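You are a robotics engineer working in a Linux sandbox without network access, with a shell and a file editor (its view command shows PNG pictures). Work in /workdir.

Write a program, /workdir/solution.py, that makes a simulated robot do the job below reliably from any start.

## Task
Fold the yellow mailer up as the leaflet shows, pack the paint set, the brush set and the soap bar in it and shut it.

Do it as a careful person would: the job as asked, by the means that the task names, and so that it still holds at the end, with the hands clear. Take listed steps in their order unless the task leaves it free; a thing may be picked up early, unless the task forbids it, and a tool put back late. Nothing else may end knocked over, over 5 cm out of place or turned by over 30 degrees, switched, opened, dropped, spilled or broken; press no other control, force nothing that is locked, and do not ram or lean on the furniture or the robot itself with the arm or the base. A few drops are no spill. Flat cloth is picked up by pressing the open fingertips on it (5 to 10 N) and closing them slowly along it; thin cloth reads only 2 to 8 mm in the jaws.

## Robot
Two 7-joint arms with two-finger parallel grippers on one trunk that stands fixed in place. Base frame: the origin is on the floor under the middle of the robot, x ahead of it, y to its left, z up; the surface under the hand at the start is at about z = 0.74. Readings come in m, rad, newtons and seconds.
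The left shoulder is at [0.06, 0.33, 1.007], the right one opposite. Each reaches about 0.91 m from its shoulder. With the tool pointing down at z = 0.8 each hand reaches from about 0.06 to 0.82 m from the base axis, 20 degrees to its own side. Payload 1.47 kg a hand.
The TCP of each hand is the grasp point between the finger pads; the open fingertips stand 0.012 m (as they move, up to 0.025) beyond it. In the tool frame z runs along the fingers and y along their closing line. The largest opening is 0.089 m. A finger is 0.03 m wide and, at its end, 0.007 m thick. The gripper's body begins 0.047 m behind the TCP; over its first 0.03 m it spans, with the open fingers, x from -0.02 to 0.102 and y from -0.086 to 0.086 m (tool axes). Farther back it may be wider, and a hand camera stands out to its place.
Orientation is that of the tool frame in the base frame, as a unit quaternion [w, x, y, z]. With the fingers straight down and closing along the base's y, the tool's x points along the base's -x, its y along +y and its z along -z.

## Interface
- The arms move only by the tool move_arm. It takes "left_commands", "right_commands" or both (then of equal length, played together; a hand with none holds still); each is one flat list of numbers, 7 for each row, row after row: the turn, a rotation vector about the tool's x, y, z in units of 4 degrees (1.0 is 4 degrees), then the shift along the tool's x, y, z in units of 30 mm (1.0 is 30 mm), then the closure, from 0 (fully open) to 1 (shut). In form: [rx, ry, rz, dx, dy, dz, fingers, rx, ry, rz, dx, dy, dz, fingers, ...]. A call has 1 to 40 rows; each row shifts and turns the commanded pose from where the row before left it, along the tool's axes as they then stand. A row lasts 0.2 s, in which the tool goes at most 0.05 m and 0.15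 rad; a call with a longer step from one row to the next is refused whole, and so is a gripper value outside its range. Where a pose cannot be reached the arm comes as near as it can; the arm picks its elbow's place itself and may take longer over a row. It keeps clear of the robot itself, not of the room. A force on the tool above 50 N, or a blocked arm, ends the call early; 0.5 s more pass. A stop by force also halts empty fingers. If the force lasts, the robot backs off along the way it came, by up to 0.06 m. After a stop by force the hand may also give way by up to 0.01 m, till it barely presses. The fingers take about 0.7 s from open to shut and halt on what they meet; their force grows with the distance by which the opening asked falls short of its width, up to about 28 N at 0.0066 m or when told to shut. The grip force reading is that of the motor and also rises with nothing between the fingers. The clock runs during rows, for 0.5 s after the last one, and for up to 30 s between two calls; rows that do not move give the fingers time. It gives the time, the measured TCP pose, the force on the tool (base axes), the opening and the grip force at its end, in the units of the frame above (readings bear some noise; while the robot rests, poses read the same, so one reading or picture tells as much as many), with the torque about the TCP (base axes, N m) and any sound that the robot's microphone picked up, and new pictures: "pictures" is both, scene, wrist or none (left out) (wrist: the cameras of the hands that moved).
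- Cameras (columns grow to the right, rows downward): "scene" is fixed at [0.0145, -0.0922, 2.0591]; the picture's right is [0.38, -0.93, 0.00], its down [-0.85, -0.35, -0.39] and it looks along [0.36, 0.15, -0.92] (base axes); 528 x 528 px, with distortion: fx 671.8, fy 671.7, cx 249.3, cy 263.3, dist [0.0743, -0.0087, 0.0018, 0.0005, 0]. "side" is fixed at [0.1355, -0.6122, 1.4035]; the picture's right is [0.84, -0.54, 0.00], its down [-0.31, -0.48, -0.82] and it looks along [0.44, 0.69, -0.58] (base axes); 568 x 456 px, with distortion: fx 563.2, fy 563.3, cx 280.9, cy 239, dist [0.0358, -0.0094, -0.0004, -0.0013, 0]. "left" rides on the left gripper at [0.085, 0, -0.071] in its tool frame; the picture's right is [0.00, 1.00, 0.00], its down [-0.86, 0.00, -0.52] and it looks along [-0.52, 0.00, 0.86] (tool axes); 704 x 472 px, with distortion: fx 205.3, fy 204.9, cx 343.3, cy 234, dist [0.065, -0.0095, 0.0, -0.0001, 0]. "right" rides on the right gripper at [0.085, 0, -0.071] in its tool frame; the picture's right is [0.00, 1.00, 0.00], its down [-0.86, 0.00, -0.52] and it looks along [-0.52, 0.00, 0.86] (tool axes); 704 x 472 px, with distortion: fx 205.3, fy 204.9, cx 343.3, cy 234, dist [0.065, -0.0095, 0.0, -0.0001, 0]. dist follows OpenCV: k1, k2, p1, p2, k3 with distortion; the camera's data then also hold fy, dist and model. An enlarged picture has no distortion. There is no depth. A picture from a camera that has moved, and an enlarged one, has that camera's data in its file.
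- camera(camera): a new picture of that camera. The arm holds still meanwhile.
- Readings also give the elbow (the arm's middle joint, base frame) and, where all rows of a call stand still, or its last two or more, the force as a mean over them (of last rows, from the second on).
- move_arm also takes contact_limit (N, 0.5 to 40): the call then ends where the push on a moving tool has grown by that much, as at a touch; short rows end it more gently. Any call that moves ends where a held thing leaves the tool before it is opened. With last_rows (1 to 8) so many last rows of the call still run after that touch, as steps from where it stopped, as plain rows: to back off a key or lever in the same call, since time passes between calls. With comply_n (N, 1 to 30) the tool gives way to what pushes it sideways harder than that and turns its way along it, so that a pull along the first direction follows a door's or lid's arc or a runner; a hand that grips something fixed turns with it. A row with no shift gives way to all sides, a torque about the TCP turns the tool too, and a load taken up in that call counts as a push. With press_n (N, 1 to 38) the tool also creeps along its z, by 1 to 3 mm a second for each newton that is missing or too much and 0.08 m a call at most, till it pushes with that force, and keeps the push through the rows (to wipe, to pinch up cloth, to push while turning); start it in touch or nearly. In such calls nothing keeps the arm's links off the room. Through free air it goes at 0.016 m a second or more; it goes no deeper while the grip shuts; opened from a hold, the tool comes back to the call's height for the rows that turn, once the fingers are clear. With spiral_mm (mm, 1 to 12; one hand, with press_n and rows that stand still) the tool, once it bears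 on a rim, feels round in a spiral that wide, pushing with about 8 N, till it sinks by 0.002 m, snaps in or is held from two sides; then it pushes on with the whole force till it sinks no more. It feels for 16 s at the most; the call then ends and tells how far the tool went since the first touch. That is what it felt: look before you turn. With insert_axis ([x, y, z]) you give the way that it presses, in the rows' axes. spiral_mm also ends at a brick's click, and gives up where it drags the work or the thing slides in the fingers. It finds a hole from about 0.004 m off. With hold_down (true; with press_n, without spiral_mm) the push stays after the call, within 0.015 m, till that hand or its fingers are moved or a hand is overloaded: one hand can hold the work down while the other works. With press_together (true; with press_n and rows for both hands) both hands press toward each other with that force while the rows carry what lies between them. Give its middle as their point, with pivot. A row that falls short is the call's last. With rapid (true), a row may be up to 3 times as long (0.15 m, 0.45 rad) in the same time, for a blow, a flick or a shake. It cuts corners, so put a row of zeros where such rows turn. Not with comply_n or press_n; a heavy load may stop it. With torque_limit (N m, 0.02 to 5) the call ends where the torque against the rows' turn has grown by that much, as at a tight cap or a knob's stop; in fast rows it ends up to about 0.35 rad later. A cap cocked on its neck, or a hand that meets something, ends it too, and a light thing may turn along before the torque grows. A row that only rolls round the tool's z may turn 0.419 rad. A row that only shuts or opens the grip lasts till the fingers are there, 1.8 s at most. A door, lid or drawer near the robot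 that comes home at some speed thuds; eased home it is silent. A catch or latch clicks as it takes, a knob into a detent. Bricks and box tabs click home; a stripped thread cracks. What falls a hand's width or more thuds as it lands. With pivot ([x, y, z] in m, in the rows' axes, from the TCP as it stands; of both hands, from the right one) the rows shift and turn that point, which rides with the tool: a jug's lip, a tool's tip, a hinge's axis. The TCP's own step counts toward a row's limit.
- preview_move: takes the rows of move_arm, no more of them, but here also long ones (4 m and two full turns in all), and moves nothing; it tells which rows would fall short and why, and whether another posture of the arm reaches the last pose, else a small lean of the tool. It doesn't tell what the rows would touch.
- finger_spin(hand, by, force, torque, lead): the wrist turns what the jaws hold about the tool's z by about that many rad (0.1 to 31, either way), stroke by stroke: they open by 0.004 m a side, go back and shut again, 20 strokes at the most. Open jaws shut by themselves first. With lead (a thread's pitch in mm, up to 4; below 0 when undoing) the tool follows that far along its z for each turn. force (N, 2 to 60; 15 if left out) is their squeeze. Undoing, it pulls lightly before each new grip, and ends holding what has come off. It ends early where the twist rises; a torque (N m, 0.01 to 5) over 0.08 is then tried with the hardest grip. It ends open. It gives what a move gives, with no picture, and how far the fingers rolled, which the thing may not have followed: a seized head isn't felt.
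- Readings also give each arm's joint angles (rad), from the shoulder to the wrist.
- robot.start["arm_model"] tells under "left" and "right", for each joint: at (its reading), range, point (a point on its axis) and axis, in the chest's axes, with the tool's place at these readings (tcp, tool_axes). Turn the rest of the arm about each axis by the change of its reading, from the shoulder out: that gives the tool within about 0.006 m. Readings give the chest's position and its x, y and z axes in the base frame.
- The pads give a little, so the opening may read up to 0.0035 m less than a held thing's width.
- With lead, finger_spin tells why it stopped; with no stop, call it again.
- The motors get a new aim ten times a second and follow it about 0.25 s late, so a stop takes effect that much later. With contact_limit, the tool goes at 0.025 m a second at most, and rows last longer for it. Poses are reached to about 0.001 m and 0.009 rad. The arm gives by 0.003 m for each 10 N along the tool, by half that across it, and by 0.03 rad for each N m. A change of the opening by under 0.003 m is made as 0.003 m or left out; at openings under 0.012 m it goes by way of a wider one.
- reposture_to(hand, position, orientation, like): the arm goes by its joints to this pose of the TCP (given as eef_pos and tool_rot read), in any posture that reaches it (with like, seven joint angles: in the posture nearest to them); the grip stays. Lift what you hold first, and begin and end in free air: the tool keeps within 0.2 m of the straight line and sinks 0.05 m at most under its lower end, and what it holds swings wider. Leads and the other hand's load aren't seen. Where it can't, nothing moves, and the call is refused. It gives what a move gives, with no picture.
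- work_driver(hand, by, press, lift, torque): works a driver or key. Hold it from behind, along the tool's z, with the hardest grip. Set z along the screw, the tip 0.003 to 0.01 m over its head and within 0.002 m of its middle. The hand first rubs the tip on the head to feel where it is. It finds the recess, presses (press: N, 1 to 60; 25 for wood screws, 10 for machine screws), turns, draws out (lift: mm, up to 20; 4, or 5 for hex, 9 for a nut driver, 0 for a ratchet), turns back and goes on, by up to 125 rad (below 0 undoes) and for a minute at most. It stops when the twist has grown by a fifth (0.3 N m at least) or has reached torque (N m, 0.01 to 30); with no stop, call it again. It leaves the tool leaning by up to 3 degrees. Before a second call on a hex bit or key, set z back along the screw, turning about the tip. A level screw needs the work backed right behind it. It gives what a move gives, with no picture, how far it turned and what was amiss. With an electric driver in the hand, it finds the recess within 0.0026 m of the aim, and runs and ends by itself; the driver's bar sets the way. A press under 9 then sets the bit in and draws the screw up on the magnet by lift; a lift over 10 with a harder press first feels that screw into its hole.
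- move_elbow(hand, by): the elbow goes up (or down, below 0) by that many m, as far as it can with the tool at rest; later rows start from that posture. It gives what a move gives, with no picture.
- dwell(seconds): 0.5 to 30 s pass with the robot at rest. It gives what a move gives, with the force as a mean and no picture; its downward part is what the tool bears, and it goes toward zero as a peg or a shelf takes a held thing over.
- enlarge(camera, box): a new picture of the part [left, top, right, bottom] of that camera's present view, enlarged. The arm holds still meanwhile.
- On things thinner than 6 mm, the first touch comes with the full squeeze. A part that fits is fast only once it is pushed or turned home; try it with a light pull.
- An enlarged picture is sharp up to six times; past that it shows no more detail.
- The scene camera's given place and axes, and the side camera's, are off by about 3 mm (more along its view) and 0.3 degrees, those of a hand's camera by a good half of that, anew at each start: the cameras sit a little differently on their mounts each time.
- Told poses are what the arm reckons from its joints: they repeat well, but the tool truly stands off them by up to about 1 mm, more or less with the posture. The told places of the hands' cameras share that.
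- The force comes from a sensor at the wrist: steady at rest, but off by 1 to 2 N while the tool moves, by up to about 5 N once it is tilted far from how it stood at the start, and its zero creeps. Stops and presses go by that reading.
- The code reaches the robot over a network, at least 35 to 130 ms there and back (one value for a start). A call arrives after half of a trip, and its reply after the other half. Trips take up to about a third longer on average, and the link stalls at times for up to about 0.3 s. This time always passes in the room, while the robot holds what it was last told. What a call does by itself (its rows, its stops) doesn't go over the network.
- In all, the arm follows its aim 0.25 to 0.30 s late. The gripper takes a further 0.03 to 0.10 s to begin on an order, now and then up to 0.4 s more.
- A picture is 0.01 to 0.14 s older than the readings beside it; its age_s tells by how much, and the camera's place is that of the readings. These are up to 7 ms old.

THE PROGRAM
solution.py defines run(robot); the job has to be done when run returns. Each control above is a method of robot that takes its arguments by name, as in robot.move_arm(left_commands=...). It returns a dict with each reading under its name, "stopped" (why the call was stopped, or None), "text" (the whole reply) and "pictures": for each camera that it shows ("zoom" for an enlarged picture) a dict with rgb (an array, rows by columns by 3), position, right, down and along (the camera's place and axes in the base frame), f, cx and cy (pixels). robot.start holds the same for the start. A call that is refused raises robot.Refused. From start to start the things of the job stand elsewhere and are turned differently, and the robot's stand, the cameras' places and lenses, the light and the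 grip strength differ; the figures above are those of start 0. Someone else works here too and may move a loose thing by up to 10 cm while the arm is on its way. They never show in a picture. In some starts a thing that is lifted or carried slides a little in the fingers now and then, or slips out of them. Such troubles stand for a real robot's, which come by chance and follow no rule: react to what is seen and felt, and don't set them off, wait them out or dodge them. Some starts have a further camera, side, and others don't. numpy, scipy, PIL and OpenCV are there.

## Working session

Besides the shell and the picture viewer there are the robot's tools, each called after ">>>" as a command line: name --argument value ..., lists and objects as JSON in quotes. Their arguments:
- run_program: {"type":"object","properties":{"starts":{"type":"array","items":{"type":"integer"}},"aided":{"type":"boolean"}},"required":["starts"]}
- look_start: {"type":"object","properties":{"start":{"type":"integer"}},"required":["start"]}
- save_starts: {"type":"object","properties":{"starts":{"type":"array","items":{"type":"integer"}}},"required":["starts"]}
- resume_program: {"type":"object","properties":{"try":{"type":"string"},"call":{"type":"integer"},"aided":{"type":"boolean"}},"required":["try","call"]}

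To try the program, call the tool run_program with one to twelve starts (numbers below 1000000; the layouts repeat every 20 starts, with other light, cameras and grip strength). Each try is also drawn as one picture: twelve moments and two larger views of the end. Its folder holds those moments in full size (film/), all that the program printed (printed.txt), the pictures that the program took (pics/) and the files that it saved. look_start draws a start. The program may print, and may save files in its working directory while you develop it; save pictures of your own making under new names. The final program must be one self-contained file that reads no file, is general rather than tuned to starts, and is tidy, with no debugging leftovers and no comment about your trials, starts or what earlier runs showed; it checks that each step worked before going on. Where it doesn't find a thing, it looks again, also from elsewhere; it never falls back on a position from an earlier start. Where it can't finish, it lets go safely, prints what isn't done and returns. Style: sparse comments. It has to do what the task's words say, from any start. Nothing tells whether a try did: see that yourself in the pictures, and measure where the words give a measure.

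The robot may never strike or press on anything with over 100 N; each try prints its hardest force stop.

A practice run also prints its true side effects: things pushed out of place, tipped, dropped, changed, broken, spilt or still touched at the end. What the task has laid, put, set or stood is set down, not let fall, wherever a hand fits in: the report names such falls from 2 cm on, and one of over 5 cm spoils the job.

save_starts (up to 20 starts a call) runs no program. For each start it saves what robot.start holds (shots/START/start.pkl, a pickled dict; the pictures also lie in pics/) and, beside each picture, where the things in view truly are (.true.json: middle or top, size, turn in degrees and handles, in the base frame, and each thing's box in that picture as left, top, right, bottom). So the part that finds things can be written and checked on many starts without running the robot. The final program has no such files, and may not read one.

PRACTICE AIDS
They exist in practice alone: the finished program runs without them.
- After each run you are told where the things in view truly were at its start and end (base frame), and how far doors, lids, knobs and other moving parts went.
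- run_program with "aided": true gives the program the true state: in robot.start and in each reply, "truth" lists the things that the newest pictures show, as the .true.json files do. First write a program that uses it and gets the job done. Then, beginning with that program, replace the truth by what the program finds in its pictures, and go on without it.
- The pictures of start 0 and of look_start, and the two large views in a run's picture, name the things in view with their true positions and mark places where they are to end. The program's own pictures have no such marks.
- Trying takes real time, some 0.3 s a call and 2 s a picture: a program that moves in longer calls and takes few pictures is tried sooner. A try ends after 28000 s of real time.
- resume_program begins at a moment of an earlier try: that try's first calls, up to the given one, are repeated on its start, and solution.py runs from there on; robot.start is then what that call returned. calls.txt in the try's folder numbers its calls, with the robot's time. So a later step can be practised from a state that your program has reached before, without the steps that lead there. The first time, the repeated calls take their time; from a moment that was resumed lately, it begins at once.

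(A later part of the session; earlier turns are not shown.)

>>> run_program --starts '[18,6,9,8,19,17]' --aided true

```text
start 18: the program ran to its end; ended at 95 s after 55 calls; force stops 0; side effects: kit box is still touched; kit box front is still touched; picture: runs/051_start18/film.png
truly, at the start (base frame, m): yellow mailer middle [0.354, 0.093, 0.741], turned -93.0 degrees; paint set middle [0.39, 0.465, 0.749], turned 149.0 degrees; yellow mailer inside top [0.358, 0.093, 0.743], turned -93.0 degrees; brush set middle [0.336, -0.245, 0.748], turned -72.0 degrees; soap bar middle [0.651, 0.383, 0.749], turned 110.0 degrees; yellow mailer right back ear middle [0.44, -0.028, 0.741], turned to 0.0 degrees (shut 90.0, open 0.0); yellow mailer left inner wall middle [0.363, 0.287, 0.741], turned to 0.0 degrees (shut 90.0, open 0.0); yellow mailer right lid wing middle [0.534, -0.021, 0.741], turned to 0.0 degrees (shut 90.0, open 0.0); yellow mailer left wall top middle [0.362, 0.253, 0.741], turned to 0.0 degrees (shut 90.0, open 0.0); yellow mailer right outer wall middle [0.348, -0.032, 0.741], turned to 0.0 degrees (shut 90.0, open 0.0); yellow mailer back wall middle [0.447, 0.089, 0.741], turned to -0.0 degrees (shut 90.0, open 0.0); yellow mailer right wall top middle [0.346, -0.066, 0.741], turned to 0.0 degrees (shut 90.0, open 0.0); yellow mailer left outer wall middle [0.36, 0.218, 0.741], turned to 0.0 degrees (shut 90.0, open 0.0); yellow mailer lid middle [0.538, 0.084, 0.741], turned to -0.0 degrees (shut 90.0, open 0.0); yellow mailer right inner wall middle [0.344, -0.101, 0.741], turned to 0.0 degrees (shut 90.0, open 0.0); yellow mailer left back ear middle [0.451, 0.206, 0.741], turned to 0.0 degrees (shut 90.0,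 open 0.0)
truly, at the end (base frame, m): yellow mailer middle [0.33, -0.002, 0.742], turned -88.0 degrees; paint set middle [0.39, 0.465, 0.749], turned 149.0 degrees; yellow mailer inside top [0.334, -0.001, 0.743], turned -88.0 degrees; brush set middle [0.524, -0.409, 0.748], turned 0.0 degrees; soap bar middle [0.651, 0.383, 0.749], turned 110.0 degrees; yellow mailer front wall middle [0.251, -0.004, 0.768], turned to 56.2 degrees (shut 90.0, open 0.0); yellow mailer back wall middle [0.423, 0.001, 0.741], turned to 0.4 degrees (shut 90.0, open 0.0); yellow mailer right front ear middle [0.255, -0.121, 0.767], turned to 0.0 degrees (shut 90.0, open 0.0); yellow mailer left outer wall middle [0.326, 0.123, 0.742], turned to 0.7 degrees (shut 90.0, open 0.0); yellow mailer left back ear middle [0.418, 0.119, 0.742], turned to 0.1 degrees (shut 90.0, open 0.0); yellow mailer left wall top middle [0.325, 0.158, 0.743], turned to -0.0 degrees (shut 90.0, open 0.0); yellow mailer left front ear middle [0.248, 0.113, 0.767], turned to 0.0 degrees (shut 90.0, open 0.0); yellow mailer right outer wall middle [0.334, -0.127, 0.742], turned to 0.3 degrees (shut 90.0, open 0.0); yellow mailer left inner wall middle [0.324, 0.192, 0.743], turned to 0.0 degrees (shut 90.0, open 0.0); yellow mailer right wall top middle [0.335, -0.161, 0.742], turned to -0.0 degrees (shut 90.0, open 0.0); yellow mailer lid middle [0.514, 0.004, 0.742], turned to -0.0 degrees (shut 90.0, open 0.0)
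truly, parts that move: yellow mailer right back ear turns from 90 (shut) to 0 (open) degrees: 0 at the start, 0 to 0 on the way, 0 at the end; yellow mailer left inner wall turns from 90 (shut) to 0 (open) degrees: 0 at the start, 0 to 0.1 on the way, 0 at the end; yellow mailer right lid wing turns from 90 (shut) to 0 (open) degrees: 0 at the start, 0 to 0 on the way, 0 at the end; yellow mailer left wall top turns from 90 (shut) to 0 (open) degrees: 0 at the start, 0 to 0 on the way, -0 at the end; yellow mailer right outer wall turns from 90 (shut) to 0 (open) degrees: 0 at the start, 0 to 0.4 on the way, 0.3 at the end; yellow mailer back wall turns from 90 (shut) to 0 (open) degrees: -0 at the start, -0 to 5.5 on the way, 0.4 at the end; yellow mailer right wall top turns from 90 (shut) to 0 (open) degrees: 0 at the start, -0.1 to 0 on the way, -0 at the end; yellow mailer left outer wall turns from 90 (shut) to 0 (open) degrees: 0 at the start, 0 to 1.4 on the way, 0.7 at the end
TROUBLE #52 the front wall isn't in the right hand [0.7 0.3 0.  2.3 0.2 0.7 0.6] [-0.1 -1.2  1.7  2.8  1.3  0.8  2. ]

start 6: the program ran to its end; ended at 845 s after 402 calls; force stops 0; side effects: none; picture: runs/051_start6/film.png
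truly, at the start (base frame, m): yellow mailer middle [0.494, -0.164, 0.741], turned 3.0 degrees; paint set middle [0.519, 0.212, 0.749], turned 34.0 degrees; yellow mailer inside top [0.494, -0.16, 0.743], turned 3.0 degrees; brush set middle [0.481, -0.538, 0.748], turned -145.0 degrees; soap bar middle [0.384, 0.183, 0.749], turned -144.0 degrees; yellow mailer left lid wing middle [0.379, 0.016, 0.741], turned to 0.0 degrees (shut 90.0, open 0.0); yellow mailer left front ear middle [0.382, -0.262, 0.741], turned to -0.0 degrees (shut 90.0, open 0.0); yellow mailer tuck flap middle [0.48, 0.108, 0.741], turned to -0.0 degrees (shut 90.0, open 0.0); yellow mailer lid middle [0.484, 0.02, 0.741], turned to -0.0 degrees (shut 90.0, open 0.0); yellow mailer front wall middle [0.499, -0.257, 0.741], turned to 0.0 degrees (shut 90.0, open 0.0); yellow mailer left outer wall middle [0.369, -0.171, 0.741], turned to -0.0 degrees (shut 90.0, open 0.0); yellow mailer left wall top middle [0.334, -0.172, 0.741], turned to 0.0 degrees (shut 90.0, open 0.0); yellow mailer left back ear middle [0.372, -0.079, 0.741], turned to 0.0 degrees (shut 90.0, open 0.0); yellow mailer left inner wall middle [0.3, -0.174, 0.741], turned to 0.0 degrees (shut 90.0, open 0.0); yellow mailer back wall middle [0.489, -0.071, 0.741], turned to -0.0 degrees (shut 90.0, open 0.0); yellow mailer right lid wing middle [0.59, 0.027, 0.741], turned to 0.0 degrees (shut 90.0, open 0.0)
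truly, at the end (base frame, m): yellow mailer middle [0.527, 0.0, 0.741], turned -90.0 degrees; paint set middle [0.528, 0.018, 0.752], turned 179.0 degrees; yellow mailer inside top [0.531, 0.0, 0.743], turned -90.0 degrees; brush set middle [0.516, -0.003, 0.769], turned 90.0 degrees; soap bar middle [0.519, -0.045, 0.752], turned -2.0 degrees; yellow mailer right wall top middle [0.526, -0.09, 0.804], turned to 91.8 degrees (shut 90.0, open 0.0); yellow mailer left wall top middle [0.527, 0.09, 0.804], turned to 92.8 degrees (shut 90.0, open 0.0); yellow mailer left front ear middle [0.493, 0.09, 0.772], turned to 89.5 degrees (shut 90.0, open 0.0); yellow mailer right front ear middle [0.492, -0.09, 0.772], turned to 89.5 degrees (shut 90.0, open 0.0); yellow mailer right outer wall middle [0.526, -0.093, 0.773], turned to 89.6 degrees (shut 90.0, open 0.0); yellow mailer left outer wall middle [0.527, 0.094, 0.773], turned to 89.6 degrees (shut 90.0, open 0.0); yellow mailer right lid wing middle [0.526, -0.082, 0.779], turned to 89.0 degrees (shut 90.0, open 0.0); yellow mailer left lid wing middle [0.527, 0.082, 0.779], turned to 89.0 degrees (shut 90.0, open 0.0); yellow mailer right inner wall middle [0.526, -0.086, 0.773], turned to 87.5 degrees (shut 90.0, open 0.0); yellow mailer left inner wall middle [0.527, 0.086, 0.773], turned to 86.6 degrees (shut 90.0, open 0.0); yellow mailer right back ear middle [0.56, -0.09, 0.771], turned to 89.6 degrees (shut 90.0, open 0.0)
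truly, parts that move: yellow mailer left lid wing turns from 90 (shut) to 0 (open) degrees: 0 at the start, -0.7 to 94.5 on the way, 89 at the end; yellow mailer left front ear turns from 90 (shut) to 0 (open) degrees: -0 at the start, -2.2 to 148.6 on the way, 89.5 at the end; yellow mailer tuck flap turns from 90 (shut) to 0 (open) degrees: -0 at the start, -0 to 110.1 on the way, 88.5 at the end; yellow mailer lid turns from 90 (shut) to 0 (open) degrees: -0 at the start, -1.5 to 91.1 on the way, 91 at the end; yellow mailer front wall turns from 90 (shut) to 0 (open) degrees: 0 at the start, 0 to 136.1 on the way, 89.3 at the end; yellow mailer left outer wall turns from 90 (shut) to 0 (open) degrees: -0 at the start, -0 to 90.4 on the way, 89.6 at the end; yellow mailer left wall top turns from 90 (shut) to 0 (open) degrees: 0 at the start, -0.1 to 99.3 on the way, 92.8 at the end; yellow mailer left back ear turns from 90 (shut) to 0 (open) degrees: 0 at the start, -1.3 to 152.4 on the way, 89.5 at the end
== done 402

start 9: the program ran to its end; ended at 54 s after 23 calls; force stops 0; side effects: none; picture: runs/051_start9/film.png
truly, at the start (base frame, m): yellow mailer middle [0.59, 0.009, 0.741], turned -129.0 degrees; paint set middle [0.59, 0.293, 0.749], turned 24.0 degrees; yellow mailer inside top [0.593, 0.006, 0.743], turned -129.0 degrees; brush set middle [0.58, -0.431, 0.748], turned 9.0 degrees; soap bar middle [0.772, 0.337, 0.749], turned 107.0 degrees; yellow mailer front wall middle [0.519, 0.068, 0.741], turned to 0.0 degrees (shut 90.0, open 0.0); yellow mailer right inner wall middle [0.467, -0.141, 0.741], turned to 0.0 degrees (shut 90.0, open 0.0); yellow mailer left front ear middle [0.594, 0.158, 0.741], turned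 to -0.0 degrees (shut 90.0, open 0.0); yellow mailer right wall top middle [0.489, -0.115, 0.741], turned to 0.0 degrees (shut 90.0, open 0.0); yellow mailer right outer wall middle [0.511, -0.088, 0.741], turned to 0.0 degrees (shut 90.0, open 0.0); yellow mailer right front ear middle [0.445, -0.023, 0.741], turned to -0.0 degrees (shut 90.0, open 0.0); yellow mailer right back ear middle [0.587, -0.14, 0.741], turned to 0.0 degrees (shut 90.0, open 0.0); yellow mailer left outer wall middle [0.67, 0.106, 0.741], turned to 0.0 degrees (shut 90.0, open 0.0); yellow mailer left wall top middle [0.692, 0.132, 0.741], turned to 0.0 degrees (shut 90.0, open 0.0); yellow mailer right lid wing middle [0.667, -0.19, 0.741], turned to 0.0 degrees (shut 90.0, open 0.0); yellow mailer left inner wall middle [0.714, 0.159, 0.741], turned to 0.0 degrees (shut 90.0, open 0.0)
truly, at the end (base frame, m): yellow mailer middle [0.59, 0.009, 0.741], turned -129.0 degrees; paint set middle [0.523, 0.41, 0.749], turned 0.0 degrees; yellow mailer inside top [0.593, 0.006, 0.743], turned -129.0 degrees; brush set middle [0.58, -0.431, 0.748], turned 9.0 degrees; soap bar middle [0.772, 0.337, 0.749], turned 107.0 degrees; yellow mailer left inner wall middle [0.714, 0.159, 0.741], turned to 0.0 degrees (shut 90.0, open 0.0); yellow mailer left wall top middle [0.692, 0.132, 0.741], turned to 0.0 degrees (shut 90.0, open 0.0); yellow mailer left outer wall middle [0.67, 0.106, 0.741], turned to 0.0 degrees (shut 90.0, open 0.0); yellow mailer left front ear middle [0.594, 0.158, 0.741], turned to -0.0 degrees (shut 90.0, open 0.0); yellow mailer left back ear middle [0.736, 0.041, 0.741], turned to 0.0 degrees (shut 90.0, open 0.0); yellow mailer front wall middle [0.519, 0.068, 0.741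], turned to 0.0 degrees (shut 90.0, open 0.0); yellow mailer left lid wing middle [0.801, -0.027, 0.741], turned to 0.0 degrees (shut 90.0, open 0.0); yellow mailer back wall middle [0.662, -0.05, 0.741], turned to -0.0 degrees (shut 90.0, open 0.0); yellow mailer lid middle [0.733, -0.108, 0.741], turned to -0.0 degrees (shut 90.0, open 0.0); mailer leaflet middle [0.997, 0.034, 0.873], turned -82.0 degrees; yellow mailer right outer wall middle [0.511, -0.088, 0.741], turned to 0.0 degrees (shut 90.0, open 0.0)
truly, parts that move: yellow mailer front wall turns from 90 (shut) to 0 (open) degrees: 0 at the start, 0 to 0 on the way, 0 at the end; yellow mailer right inner wall turns from 90 (shut) to 0 (open) degrees: 0 at the start, 0 to 0 on the way, 0 at the end; yellow mailer left front ear turns from 90 (shut) to 0 (open) degrees: -0 at the start, -0 to -0 on the way, -0 at the end; yellow mailer right wall top turns from 90 (shut) to 0 (open) degrees: 0 at the start, 0 to 0 on the way, 0 at the end; yellow mailer right outer wall turns from 90 (shut) to 0 (open) degrees: 0 at the start, 0 to 0 on the way, 0 at the end; yellow mailer right front ear turns from 90 (shut) to 0 (open) degrees: -0 at the start, -0 to -0 on the way, -0 at the end; yellow mailer right back ear turns from 90 (shut) to 0 (open) degrees: 0 at the start, 0 to 0 on the way, 0 at the end; yellow mailer left outer wall turns from 90 (shut) to 0 (open) degrees: 0 at the start, 0 to 0 on the way, 0 at the end
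TROUBLE #20 the left hand fell short [ 0.3  1.2 -0.2  0.5  0.2  1.7  0.2] [ 0.2 -0.3 -0.6  2.3  0.4  1.4  1.1]

start 8: the program ran to its end; ended at 192 s after 111 calls; force stops 0; side effects: kit box is still touched; kit box front is still touched; picture: runs/051_start8/film.png
truly, at the start (base frame, m): yellow mailer middle [0.551, 0.031, 0.741], turned -104.0 degrees; paint set middle [0.732, 0.356, 0.749], turned -86.0 degrees; yellow mailer inside top [0.555, 0.03, 0.743], turned -104.0 degrees; brush set middle [0.573, -0.369, 0.748], turned -91.0 degrees; soap bar middle [0.529, 0.318, 0.749], turned 82.0 degrees; yellow mailer right inner wall middle [0.503, -0.157, 0.741], turned to 0.0 degrees (shut 90.0, open 0.0); yellow mailer right wall top middle [0.511, -0.124, 0.741], turned to 0.0 degrees (shut 90.0, open 0.0); yellow mailer right front ear middle [0.433, -0.06, 0.741], turned to -0.0 degrees (shut 90.0, open 0.0); yellow mailer right outer wall middle [0.52, -0.09, 0.741], turned to 0.0 degrees (shut 90.0, open 0.0); yellow mailer right back ear middle [0.611, -0.105, 0.741], turned to 0.0 degrees (shut 90.0, open 0.0); yellow mailer front wall middle [0.461, 0.054, 0.741], turned to 0.0 degrees (shut 90.0, open 0.0); yellow mailer left front ear middle [0.491, 0.168, 0.741], turned to -0.0 degrees (shut 90.0, open 0.0); yellow mailer back wall middle [0.641, 0.008, 0.741], turned to -0.0 degrees (shut 90.0, open 0.0); yellow mailer right lid wing middle [0.704, -0.117, 0.741], turned to 0.0 degrees (shut 90.0, open 0.0); yellow mailer left outer wall middle [0.581, 0.152, 0.741], turned to 0.0 degrees (shut 90.0, open 0.0); yellow mailer left wall top middle [0.59, 0.186, 0.741], turned to 0.0 degrees (shut 90.0, open 0.0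)
truly, at the end (base frame, m): yellow mailer middle [0.516, -0.002, 0.744], turned -89.0 degrees; paint set middle [0.521, 0.505, 0.749], turned 0.0 degrees; yellow mailer inside top [0.52, -0.002, 0.745], turned -89.0 degrees; brush set middle [0.522, -0.474, 0.748], turned 180.0 degrees; soap bar middle [0.522, 0.41, 0.749], turned 0.0 degrees; yellow mailer front wall middle [0.436, -0.004, 0.771], turned to 51.7 degrees (shut 90.0, open 0.0); yellow mailer back wall middle [0.609, 0.0, 0.741], turned to 2.2 degrees (shut 90.0, open 0.0); yellow mailer right front ear middle [0.439, -0.121, 0.771], turned to 0.0 degrees (shut 90.0, open 0.0); yellow mailer left outer wall middle [0.513, 0.123, 0.744], turned to 0.8 degrees (shut 90.0, open 0.0); yellow mailer left back ear middle [0.605, 0.117, 0.742], turned to 0.1 degrees (shut 90.0, open 0.0); yellow mailer left wall top middle [0.512, 0.158, 0.745], turned to -0.0 degrees (shut 90.0, open 0.0); yellow mailer left front ear middle [0.434, 0.114, 0.771], turned to 0.0 degrees (shut 90.0, open 0.0); yellow mailer right outer wall middle [0.518, -0.127, 0.744], turned to 0.6 degrees (shut 90.0, open 0.0); yellow mailer left inner wall middle [0.512, 0.192, 0.745], turned to 0.0 degrees (shut 90.0, open 0.0); yellow mailer right wall top middle [0.519, -0.162, 0.745], turned to -0.0 degrees (shut 90.0, open 0.0); yellow mailer lid middle [0.7, 0.002, 0.742], turned to -0.0 degrees (shut 90.0, open 0.0)
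truly, parts that move: yellow mailer right inner wall turns from 90 (shut) to 0 (open) degrees: 0 at the start, 0 to 0.1 on the way, 0 at the end; yellow mailer right wall top turns from 90 (shut) to 0 (open) degrees: 0 at the start, -0.1 to 0 on the way, -0 at the end; yellow mailer right front ear turns from 90 (shut) to 0 (open) degrees: -0 at the start, -0 to -0 on the way, 0 at the end; yellow mailer right outer wall turns from 90 (shut) to 0 (open) degrees: 0 at the start, 0 to 0.6 on the way, 0.6 at the end; yellow mailer right back ear turns from 90 (shut) to 0 (open) degrees: 0 at the start, 0 to 0 on the way, 0 at the end; yellow mailer front wall turns from 90 (shut) to 0 (open) degrees: 0 at the start, 0 to 51.7 on the way, 51.7 at the end; yellow mailer left front ear turns from 90 (shut) to 0 (open) degrees: -0 at the start, -0 to -0 on the way, 0 at the end; yellow mailer back wall turns from 90 (shut) to 0 (open) degrees: -0 at the start, -0 to 7.5 on the way, 2.2 at the end
TROUBLE #108 the front wall isn't in the right hand [0.4 0.7 0.1 1.6 0.  1.  0.5] [-1.2 -0.4  2.1  2.5  0.3  0.1  2.2]

start 19: the program ran to its end; ended at 152 s after 85 calls; force stops 0; side effects: kit box is still touched; kit box front is still touched; picture: runs/051_start19/film.png
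truly, at the start (base frame, m): yellow mailer middle [0.563, 0.087, 0.741], turned -78.0 degrees; paint set middle [0.6, 0.406, 0.749], turned 152.0 degrees; yellow mailer inside top [0.567, 0.088, 0.743], turned -78.0 degrees; brush set middle [0.631, -0.227, 0.748], turned 127.0 degrees; soap bar middle [0.825, 0.364, 0.749], turned -159.0 degrees; yellow mailer left inner wall middle [0.523, 0.277, 0.741], turned to 0.0 degrees (shut 90.0, open 0.0); yellow mailer left wall top middle [0.53, 0.244, 0.741], turned to 0.0 degrees (shut 90.0, open 0.0); yellow mailer left outer wall middle [0.537, 0.21, 0.741], turned to 0.0 degrees (shut 90.0, open 0.0); yellow mailer left front ear middle [0.449, 0.184, 0.741], turned to -0.0 degrees (shut 90.0, open 0.0); yellow mailer right front ear middle [0.497, -0.046, 0.741], turned to -0.0 degrees (shut 90.0, open 0.0); yellow mailer left back ear middle [0.629, 0.221, 0.741], turned to 0.0 degrees (shut 90.0, open 0.0); yellow mailer front wall middle [0.472, 0.069, 0.741], turned to 0.0 degrees (shut 90.0, open 0.0); yellow mailer right outer wall middle [0.588, -0.035, 0.741], turned to 0.0 degrees (shut 90.0, open 0.0); yellow mailer right wall top middle [0.595, -0.069, 0.741], turned to 0.0 degrees (shut 90.0, open 0.0); yellow mailer right inner wall middle [0.602, -0.103, 0.741], turned to 0.0 degrees (shut 90.0, open 0.0); yellow mailer left lid wing middle [0.723, 0.228, 0.741], turned to 0.0 degrees (shut 90.0, open 0.0)
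truly, at the end (base frame, m): yellow mailer middle [0.466, -0.001, 0.743], turned -88.0 degrees; paint set middle [0.6, 0.406, 0.749], turned 152.0 degrees; yellow mailer inside top [0.47, -0.001, 0.745], turned -88.0 degrees; brush set middle [0.522, -0.411, 0.748], turned 180.0 degrees; soap bar middle [0.466, 0.411, 0.749], turned -180.0 degrees; yellow mailer front wall middle [0.386, -0.004, 0.77], turned to 50.7 degrees (shut 90.0, open 0.0); yellow mailer back wall middle [0.559, 0.003, 0.741], turned to 1.7 degrees (shut 90.0, open 0.0); yellow mailer right front ear middle [0.391, -0.121, 0.769], turned to 0.0 degrees (shut 90.0, open 0.0); yellow mailer left outer wall middle [0.461, 0.124, 0.744], turned to 0.8 degrees (shut 90.0, open 0.0); yellow mailer left back ear middle [0.553, 0.12, 0.742], turned to 0.1 degrees (shut 90.0, open 0.0); yellow mailer left wall top middle [0.46, 0.159, 0.744], turned to -0.0 degrees (shut 90.0, open 0.0); yellow mailer left front ear middle [0.382, 0.113, 0.769], turned to 0.0 degrees (shut 90.0, open 0.0); yellow mailer right outer wall middle [0.471, -0.126, 0.744], turned to 0.6 degrees (shut 90.0, open 0.0); yellow mailer left inner wall middle [0.459, 0.193, 0.745], turned to 0.0 degrees (shut 90.0, open 0.0); yellow mailer right wall top middle [0.472, -0.161, 0.744], turned to -0.0 degrees (shut 90.0, open 0.0); yellow mailer lid middle [0.651, 0.006, 0.742], turned to 0.0 degrees (shut 90.0, open 0.0)
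truly, parts that move: yellow mailer left inner wall turns from 90 (shut) to 0 (open) degrees: 0 at the start, 0 to 0.1 on the way, 0 at the end; yellow mailer left wall top turns from 90 (shut) to 0 (open) degrees: 0 at the start, -0.1 to 0 on the way, -0 at the end; yellow mailer left outer wall turns from 90 (shut) to 0 (open) degrees: 0 at the start, 0 to 1.4 on the way, 0.8 at the end; yellow mailer left front ear turns from 90 (shut) to 0 (open) degrees: -0 at the start, -0 to -0 on the way, 0 at the end; yellow mailer right front ear turns from 90 (shut) to 0 (open) degrees: -0 at the start, -0 to -0 on the way, 0 at the end; yellow mailer left back ear turns from 90 (shut) to 0 (open) degrees: 0 at the start, 0 to 0.1 on the way, 0.1 at the end; yellow mailer front wall turns from 90 (shut) to 0 (open) degrees: 0 at the start, 0 to 51 on the way, 50.7 at the end; yellow mailer right outer wall turns from 90 (shut) to 0 (open) degrees: 0 at the start, 0 to 1 on the way, 0.6 at the end
TROUBLE #82 the front wall isn't in the right hand [0.5 0.6 0.1 1.9 0.1 0.8 0.5] [-1.  -0.3  1.9  2.7 -0.2  0.1  2.7]

start 17: the program ran to its end; ended at 32 s after 14 calls; force stops 0; side effects: none; picture: runs/051_start17/film.png
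truly, at the start (base frame, m): yellow mailer middle [0.474, 0.013, 0.741], turned -60.0 degrees; paint set middle [0.462, 0.258, 0.749], turned 58.0 degrees; yellow mailer inside top [0.477, 0.015, 0.743], turned -60.0 degrees; brush set middle [0.459, -0.476, 0.748], turned -21.0 degrees; soap bar middle [0.602, 0.367, 0.749], turned 167.0 degrees; yellow mailer right front ear middle [0.453, -0.135, 0.741], turned to -0.0 degrees (shut 90.0, open 0.0); yellow mailer left wall top middle [0.394, 0.151, 0.741], turned to 0.0 degrees (shut 90.0, open 0.0); yellow mailer left inner wall middle [0.376, 0.181, 0.741], turned to 0.0 degrees (shut 90.0, open 0.0); yellow mailer left outer wall middle [0.411, 0.121, 0.741], turned to 0.0 degrees (shut 90.0, open 0.0); yellow mailer left back ear middle [0.494, 0.16, 0.741], turned to 0.0 degrees (shut 90.0, open 0.0); yellow mailer right outer wall middle [0.536, -0.095, 0.741], turned to 0.0 degrees (shut 90.0, open 0.0); yellow mailer right wall top middle [0.554, -0.125, 0.741], turned to 0.0 degrees (shut 90.0, open 0.0); yellow mailer front wall middle [0.393, -0.034, 0.741], turned to 0.0 degrees (shut 90.0, open 0.0); yellow mailer right inner wall middle [0.571, -0.155, 0.741], turned to 0.0 degrees (shut 90.0, open 0.0); yellow mailer left front ear middle [0.336, 0.068, 0.741], turned to -0.0 degrees (shut 90.0, open 0.0); yellow mailer left lid wing middle [0.581, 0.197, 0.741], turned to 0.0 degrees (shut 90.0, open 0.0)
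truly, at the end (base frame, m): yellow mailer middle [0.474, 0.013, 0.741], turned -60.0 degrees; paint set middle [0.462, 0.258, 0.749], turned 58.0 degrees; yellow mailer inside top [0.477, 0.015, 0.743], turned -60.0 degrees; brush set middle [0.459, -0.476, 0.748], turned -21.0 degrees; soap bar middle [0.52, 0.411, 0.749], turned -178.0 degrees; yellow mailer left lid wing middle [0.581, 0.197, 0.741], turned to 0.0 degrees (shut 90.0, open 0.0); yellow mailer left back ear middle [0.494, 0.16, 0.741], turned to 0.0 degrees (shut 90.0, open 0.0); yellow mailer left inner wall middle [0.376, 0.181, 0.741], turned to 0.0 degrees (shut 90.0, open 0.0); yellow mailer left wall top middle [0.394, 0.151, 0.741], turned to 0.0 degrees (shut 90.0, open 0.0); yellow mailer left outer wall middle [0.411, 0.121, 0.741], turned to 0.0 degrees (shut 90.0, open 0.0); yellow mailer tuck flap middle [0.709, 0.149, 0.741], turned to -0.0 degrees (shut 90.0, open 0.0); yellow mailer lid middle [0.633, 0.105, 0.741], turned to -0.0 degrees (shut 90.0, open 0.0); yellow mailer back wall middle [0.554, 0.06, 0.741], turned to -0.0 degrees (shut 90.0, open 0.0); yellow mailer right front ear middle [0.453, -0.135, 0.741], turned to -0.0 degrees (shut 90.0, open 0.0); yellow mailer right inner wall middle [0.571, -0.155, 0.741], turned to 0.0 degrees (shut 90.0, open 0.0); yellow mailer left front ear middle [0.336, 0.068, 0.741], turned to -0.0 degrees (shut 90.0, open 0.0)
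truly, parts that move: yellow mailer right front ear turns from 90 (shut) to 0 (open) degrees: -0 at the start, -0 to -0 on the way, -0 at the end; yellow mailer left wall top turns from 90 (shut) to 0 (open) degrees: 0 at the start, 0 to 0 on the way, 0 at the end; yellow mailer left inner wall turns from 90 (shut) to 0 (open) degrees: 0 at the start, 0 to 0 on the way, 0 at the end; yellow mailer left outer wall turns from 90 (shut) to 0 (open) degrees: 0 at the start, 0 to 0 on the way, 0 at the end; yellow mailer left back ear turns from 90 (shut) to 0 (open) degrees: 0 at the start, 0 to 0 on the way, 0 at the end; yellow mailer right outer wall turns from 90 (shut) to 0 (open) degrees: 0 at the start, 0 to 0 on the way, 0 at the end; yellow mailer right wall top turns from 90 (shut) to 0 (open) degrees: 0 at the start, 0 to 0 on the way, 0 at the end; yellow mailer front wall turns from 90 (shut) to 0 (open) degrees: 0 at the start, 0 to 0 on the way, 0 at the end
TROUBLE #11 stopped in row 4 (left hand): the held thing left the tool; the commanded pose is now the measured one [-0.1  0.3 -0.1  2.2  0.   0.6 -0.2] [ 0.2 -0.4 -0.7  2.3  0.4  1.4  1.1]
```

```bash
cd /workdir; dev/log 051 | cut -c1-230
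```

```text
#### runs/051_start17
== 0 ('survey',) #0 t0 05:00
  look #5 0.94 [474.7  12.5  30.3] err [ 0.7 -0.5  0.3]  
== 1 ('bring_to_edge',) #5 t17 05:21
 #11 t32 l [519.5 411.   38.9] e[-0.4  0.9 -0.1] a0.3 F[0.2 0.  0.5] g36.4 stopped in row 4 (left hand): the held thing left the tool; the commanded pose is now the measured one
TROUBLE #11 stopped in row 4 (left hand): the held thing left the tool; the commanded pose is now the measured one [-0.1  0.3 -0.1  2.2  0.   0.6 -0.2] [ 0.2 -0.4 -0.7  2.3  0.4  1.4  1.1]

#### runs/051_start18
== 0 ('survey',) #0 t0 05:16
 #2 reposture left [ 0.1 -0.3 -0.5  2.3  0.4  1.4  1.1]
  look #6 0.96 [352.6  93.1  -2.8] err [-1.4  0.1  0.2]  
== 1 ('bring_to_edge',) #6 t14 05:32
 #18 reposture right [ 0.1 -0.3 -0.5  2.3  0.4  1.4  1.1]
  look #23 0.89 [352.7  92.8  -2.8] err [-1.3 -0.2  0.2]  
   dragged #26 l [-20.8  96.9   5.3] g0.0 F[ 2.3  4.4 11. ] r [  -3.3 -281.6    5.4] g0.0 F[0.9 3.2 8.8]
  look #29 0.89 [330.3   9.   -0.3] err [-1.7 -1.  -0.3]  
   dragged #30 l [ -2.8 170.7   5.2] g0.0 F[3.2 3.4 9.9] r [   1.  -208.1    5.2] g0.0 F[1.8 2.2 8.6]
  look #33 0.89 [324.3  -0.8   0.1] err [-1.7 -0.8  0.1]  
  look #40 0.95 [323.8  -0.8   0.2] err [-1.2 -0.8  0.2]  
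  look #46 0.92 [324.1  -0.8   0.2] err [-0.9 -0.8  0.2]  
== 2 ('raise_front',) #46 t76 06:42
TROUBLE #52 the front wall isn't in the right hand [0.7 0.3 0.  2.3 0.2 0.7 0.6] [-0.1 -1.2  1.7  2.8  1.3  0.8  2. ]
front:56
#### runs/051_start19
== 0 ('survey',) #0 t0 04:59
 #2 reposture left [ 0.1 -0.3 -0.5  2.3  0.4  1.4  1.1]
  look #6 0.94 [563.   85.6  11.4] err [-0.  -1.4 -0.6]  
== 1 ('bring_to_edge',) #6 t14 05:18
 #31 reposture right [ 0.1 -0.3 -0.5  2.3  0.4  1.4  1.1]
  look #36 0.90 [562.7  86.   11.4] err [-0.3 -1.  -0.6]  
   dragged #39 l [-68.7 119.9   5.8] g0.0 F[2.4 2.3 8.2] r [-144.4 -250.6    5.6] g0.0 F[2.7 1.9 7.3]
  look #42 0.93 [485.   11.1   4.8] err [-0.  -1.9 -0.2]  
  look #50 0.89 [484.   10.9   4.8] err [-1.  -1.1 -0.2]  
   dragged #53 l [  2.6 179.3   6. ] g0.0 F[1.5 2.7 7.3] r [ -29.1 -198.3    5.8] g0.0 F[2.9 0.5 6.6]
  look #56 0.91 [467.4   2.2   1.6] err [-0.6 -1.8 -0.4]  
   dragged #57 l [  5.  184.4   5.9] g0.0 F[1.9 2.6 6.6] r [ -17.5 -193.6    5.6] g0.0 F[ 3.6 -0.2  7.4]
  look #60 0.94 [459.4   0.4   0.3] err [-0.6 -1.6  0.3]  
  look #67 0.95 [458.1   0.5   0.3] err [-0.9 -0.5  0.3]  
  look #75 0.95 [458.7  -0.2   0.3] err [-1.3 -1.2  0.3]  
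== 2 ('raise_front',) #75 t132 07:26
 #80 t144 r [383.4 -45.3  30.7] e[-0.2  0.3 -0.5] a0.3 F[-1.3  0.5  0.2] g9.3 stopped in row 3 (right hand): the held thing left the tool; the commanded pose is now the measured one
TROUBLE #82 the front wall isn't in the right hand [0.5 0.6 0.1 1.9 0.1 0.8 0.5] [-1.  -0.3  1.9  2.7 -0.2  0.1  2.7]
front:51
#### runs/051_start6
== 0 ('survey',) #0 t0 05:00
  look #5 0.96 [ 495.1 -163.9   93. ] err [ 1.1  0.1 -0. ]  
== 1 ('bring_to_edge',) #5 t17 05:21
 #17 reposture left [ 0.1 -0.3 -0.5  2.3  0.4  1.4  1.1]
  look #33 0.96 [ 494.1 -163.7   92.9] err [ 0.1  0.3 -0.1]  
   dragged #36 l [ 251.3 -154.2    5.5] g0.0 F[-1.   2.5  7.5] r [ 58.6 149.6   5.3] g0.0 F[ 2.6 -3.6  9.3]
  look #39 0.98 [454.7 -99.   57.8] err [ 0.7 -0.  -0.2]  
  look #47 0.98 [453.6 -99.2  57.6] err [ 0.6 -0.2 -0.4]  
   dragged #50 l [264.4 -53.9   5.6] g0.0 F[-1.9  2.2  6.8] r [-66.8  82.5   5.3] g0.0 F[ 3.3 -3.5  9.7]
  look #53 0.98 [434.8 -73.4  44.6] err [-0.2  0.6 -0.4]  
  look #61 0.87 [434.7 -73.3  44.6] err [ 0.7  0.7 -0.4]  
   dragged #64 l [140.7 229.6   5.5] g0.0 F[-2.1 -4.3  7.2] r [-124.4  -40.3    5.5] g0.0 F[3.6 0.2 7.4]
  look #67 0.93 [390.1  -5.9  12.4] err [0.1 0.1 0.4]  
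  look #75 0.97 [390.2  -5.9  12.5] err [1.2 0.1 0.5]  
   dragged #78 l [ 25.  194.    5.6] g0.0 F[-4.5 -2.9  9.7] r [ -55.2 -176.3    5.4] g0.0 F[ 3.5 -0.6  6.7]
  look #81 0.97 [376.9   0.3   4.9] err [ 0.9  0.3 -0.1]  
   dragged #82 l [ 13.9 188.6   5.8] g0.0 F[-2.3 -0.4  7.8] r [ -51.9 -185.2    5.4] g0.0 F[ 3.7 -1.   6.6]
  look #85 0.96 [369.4   1.5   2. ] err [1.4 0.5 0. ]  
  look #93 0.96 [368.8   1.4   2. ] err [0.8 0.4 0. ]  
   dragged #96 l [ 11.2 189.5   5.7] g0.0 F[-1.6  3.4  8.7] r [  -0.7 -191.9    5.6] g0.0 F[ 3.  -0.8  5.2]
  look #99 0.95 [366.4   1.3   1.2] err [0.4 0.3 0.2]  
   dragged #100 l [ 10.9 188.1   5.5] g0.0 F[-1.   3.7  7.8] r [  -5.1 -193.2    5.5] g0.0 F[ 3.4 -0.5  7.1]
  look #103 0.97 [363.9   0.2   0.4] err [0.9 0.2 0.4]  
  look #110 0.95 [363.5   0.5   0.3] err [0.5 0.5 0.3]  
  look #117 0.96 [364.1   0.6   0.2] err [1.1 0.6 0.2]  
== 2 ('raise_front',) #117 t201 08:54
 #123 t213 r [291.9 -44.3  35. ] e[2.7 0.3 3.8] a1.1 F[-0.6 -0.1  1.1] g2.7 stopped in row 2 (left hand): the held thing left the tool; the commanded pose is now the measured one
  look #133 0.97 [418.   -3.2  -0.2] err [ 1.  -0.2 -0.2]  front:80
== 3 ('raise_back',) #133 t252 10:33
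 #149 reposture left [ 0.1 -0.3 -0.5  2.3  0.4  1.4  1.1]
  look #152 0.96 [420.9  -3.4   0. ] err [0.9 0.6 0. ]  
== 4 ('fold_ears', 'left') #152 t322 12:52
  look #156 0.94 [420.9  -4.   -0.1] err [ 0.9 -0.  -0.1]  back:78 front:80
 #173 reposture right [ 0.1 -0.3 -0.5  2.3  0.4  1.4  1.1]
  look #176 0.96 [520.3  -0.3  -0.1] err [ 1.3 -0.3 -0.1]  lfe:82
== 5 ('fold_ears', 'right') #176 t365 14:09
  look #180 0.95 [520.6   0.2  -0.2] err [ 1.6  0.2 -0.2]  back:72 front:81 lbe:84 lfe:82
  look #199 0.96 [521.4  -0.   -0. ] err [ 1.4 -0.  -0. ]  lfe:82 rbe:84 rfe:83
== 6 ('roll_side', 'right') #199 t407 15:24
  look #203 0.94 [521.6   0.6  -0.1] err [ 1.6  0.6 -0.1]  back:72 front:81 lbe:84 lfe:82 rbe:84 rfe:83
  look #215 0.94 [521.2   0.5  -0.3] err [ 1.2  0.5 -0.3]  back:71 front:81 lbe:84 lfe:82 rbe:83 rfe:82
 #223 r q [-1.46  1.4   1.31  2.2  -0.69  0.82 -2.9 ]
   low #233 r [ -5.6 -83.    8.5] g33.3 F[-0.5 -1.1  1.8]
   pinched #234 r [ -6.  -89.8   9.9] g9.2 F[ 0.9 -1.   2.2]
 #235 SOUND heard: click, click
   swept #235 r [ -5.7 -92.7   3.9] g14.0 F[ 1.  -0.4  4.8]
   seated #242 r [ -3.6 -87.7  65.4] g0.0 F[-6.9 -5.4 25.7]
 #247 reposture right [ 0.1 -0.3 -0.5  2.3  0.4  1.4  1.1]
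  look #250 0.94 [525.4   1.1  -0.6] err [1.4 1.1 0.4]  lbe:84 lfe:81 ri:87
== 7 ('roll_side', 'left') #250 t497 17:28
  look #254 0.97 [525.2  -0.   -0.7] err [ 1.2 -0.   0.3]  lfe:81 ri:87
  look #266 0.95 [520.9   1.4   0.3] err [ 1.9 -0.6  0.3]  lfe:82
 #274 l q [-1.46  1.4   1.31  2.2  -0.69  0.82 -2.9 ]
   low #278 l [-6.2 82.6  8.8] g32.5 F[0.8 0.3 2. ]
   pinched #279 l [-6.  92.  10.4] g9.2 F[-1.3  5.4  6. ]
 #280 SOUND heard: click, click
   swept #280 l [-5.7 92.8  4.2] g13.5 F[0.3 1.  5.1]
 #283 t557 r [514.1 -45.4  54.7] e[ -0.1   2.  -10.6] a0.2 F[-0.1  0.2 -0.5] g30.0 stopped in row 3 (right hand): the held thing left the tool; the commanded pose is now the measured one
   seated #287 l [-3.1 88.  64.7] g0.0 F[-7.3  6.1 24.1]
 #292 reposture left [ 0.1 -0.3 -0.5  2.3  0.4  1.4  1.1]
  look #295 0.96 [522.6   2.7   0.3] err [1.6 0.7 0.3]  li:86/90 lt:93
== 8 ('pack', 'soap bar') #295 t581 19:26
 #303 l q [ 0.52  0.12 -0.27  2.25  0.05  0.77 -2.91]
  look #306 0.96 [522.2   3.2   0.2] err [1.2 1.2 0.2]  li:86/90 lt:93
 #307 l q [ 0.52  0.12 -0.27  2.25  0.05  0.77 -2.91]
== 9 ('pack', 'paint set') #315 t628 20:07
 #323 l q [ 0.17  0.12  0.08  2.25 -0.01  0.78 -2.87]
  look #326 0.97 [522.3   0.6   0.4] err [ 1.3  1.6 -0.6]  li:86/90 lt:93
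 #327 l q [ 0.18  0.12  0.09  2.25 -0.01  0.78 -2.86]
== 10 ('pack', 'brush set') #334 t668 20:47
  look #345 0.95 [522.7  -1.3   0.9] err [ 1.7 -0.3 -0.1]  lt:93
 #354 reposture right [ 0.1 -0.3 -0.5  2.3  0.4  1.4  1.1]
== 11 ('fold_wings',) #354 t701 21:17
  look #358 0.97 [522.7   0.8   0.4] err [ 1.7  1.8 -0.6]  li:86/90 lt:93
 #363 l q [ 0.89  0.21 -0.07  2.55 -2.13  0.95  2.87]
 #363 r q [ 1.4   0.24 -0.59  2.54 -2.13  0.84  2.92]
 #365 l q [ 0.89  0.21 -0.07  2.55 -2.13  0.94  2.86]
 #365 r q [ 1.4   0.25 -0.59  2.54 -2.13  0.84  2.93]
 #368 reposture left [ 0.1 -0.3 -0.5  2.3  0.4  1.4  1.1]
 #370 reposture right [ 0.1 -0.3 -0.5  2.3  0.4  1.4  1.1]
  look #373 0.90 [526.9   0.   -0.6] err [ 0.9  0.  -0.6]  li:86/90 lw:86 lt:93 rw:86
== 12 ('shut_lid',) #373 t760 22:41
  look #377 0.94 [527.1  -0.5  -0.2] err [ 1.1 -0.5 -0.2]  lw:86 lid:32 rw:86
   tuck #392 l [-28.9  47.5 106.7] g42.0 F[-2.   0.8  1.6]
   shut #394 l [-57.5  47.8  58.1] g66.8 F[0.  1.2 3.1]
  look #402 0.93 [528.5   0.9  -0.5] err [ 1.5  0.9 -0.5]  li:87/90 lt:93
== done 402
#### runs/051_start8
== 0 ('survey',) #0 t0 05:00
  look #5 0.97 [551.4  30.  -14.2] err [ 0.4 -1.  -0.2]  
== 1 ('bring_to_edge',) #5 t17 05:21
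 #21 t52 l [729.7 355.9  39.1] e[ 0.3 -0.1  0.2] a0.2 F[-0.1  0.2  0. ] g48.4 stopped in row 3 (left hand): the held thing left the tool; the commanded pose is now the measured one
  look #60 0.97 [550.8  30.1 -14.2] err [-0.2 -0.9 -0.2]  
   dragged #63 l [-67.9 146.8   5.4] g0.0 F[3.3 0.9 7.1] r [  22.4 -218.5    5.5] g0.0 F[-0.8  3.2  7.6]
  look #66 0.97 [527.3   5.   -5.7] err [ 0.3 -1.   0.3]  
  look #74 0.97 [526.9   4.6  -5.6] err [-0.1 -1.4  0.4]  
   dragged #77 l [-23.7 183.8   5.4] g0.0 F[3.1 1.2 6.3] r [  10.7 -192.1    5.8] g0.0 F[-0.3  1.8  7. ]
  look #80 0.96 [519.4   1.8  -3. ] err [ 0.4 -1.2 -0. ]  
   dragged #81 l [-31.  184.4   5.4] g0.0 F[3.  1.1 6.6] r [   9.1 -191.     5.7] g0.0 F[0.5 1.5 6.9]
  look #84 0.96 [513.   -0.1  -1.2] err [ 0.  -1.1 -0.2]  
   dragged #85 l [-28.8 186.2   5.3] g0.0 F[3.3 0.3 6.6] r [   8.3 -189.9    5.7] g0.0 F[1.1 1.  6.6]
  look #88 0.97 [509.2  -1.   -0.4] err [ 0.2 -1.  -0.4]  
  look #95 0.97 [508.7  -0.4  -0.3] err [ 0.7 -0.4 -0.3]  
  look #102 0.98 [508.8  -1.1  -0.3] err [-0.2 -1.1 -0.3]  
== 2 ('raise_front',) #102 t174 07:55
TROUBLE #108 the front wall isn't in the right hand [0.4 0.7 0.1 1.6 0.  1.  0.5] [-1.2 -0.4  2.1  2.5  0.3  0.1  2.2]
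back:2 front:52
#### runs/051_start9
== 0 ('survey',) #0 t0 05:14
  look #5 0.97 [592.7  10.8 -39.4] err [ 2.7  1.8 -0.4]  
== 1 ('bring_to_edge',) #5 t17 05:32
 #17 left hand out of reach, approached as far as the arm can: row 17 (row 17: the arm is stretched; short by 0.012 m and 0.0 rad) [0.2 1.2 0.  0.5 0.  1.7 0.2]
 #17 t46 l [698.5 156.7 101.1] e[-22.7   5.6  55.4] a0.3 F[-0.1 -0.1  0.3] g0.0 
 #18 left hand out of reach, approached as far as the arm can: row 1 (row 1: the arm is stretched; short by 0.022 m and 0.0 rad) [0.2 1.2 0.  0.4 0.  1.8 0.2]
 #18 t47 l [697.2 157.4 115.7] e[  -1.3    0.7 -209.3] a0.1 F[-0.3 -0.2  0.2] g0.0 
 #19 reposture left [ 0.1 -0.3 -0.6  2.2  0.4  1.5  1.1]
 #20 left hand out of reach, approached as far as the arm can: row 17 (row 17: the arm is stretched; short by 0.009 m and 0.0 rad) [ 0.3  1.2 -0.2  0.5  0.2  1.7  0.2]
 #20 t54 l [699.2 156.8  96.7] e[-22.    5.6  51. ] a0.1 F[-0.2  0.  -0.1] g0.0 
TROUBLE #20 the left hand fell short [ 0.3  1.2 -0.2  0.5  0.2  1.7  0.2] [ 0.2 -0.3 -0.6  2.3  0.4  1.4  1.1]
```

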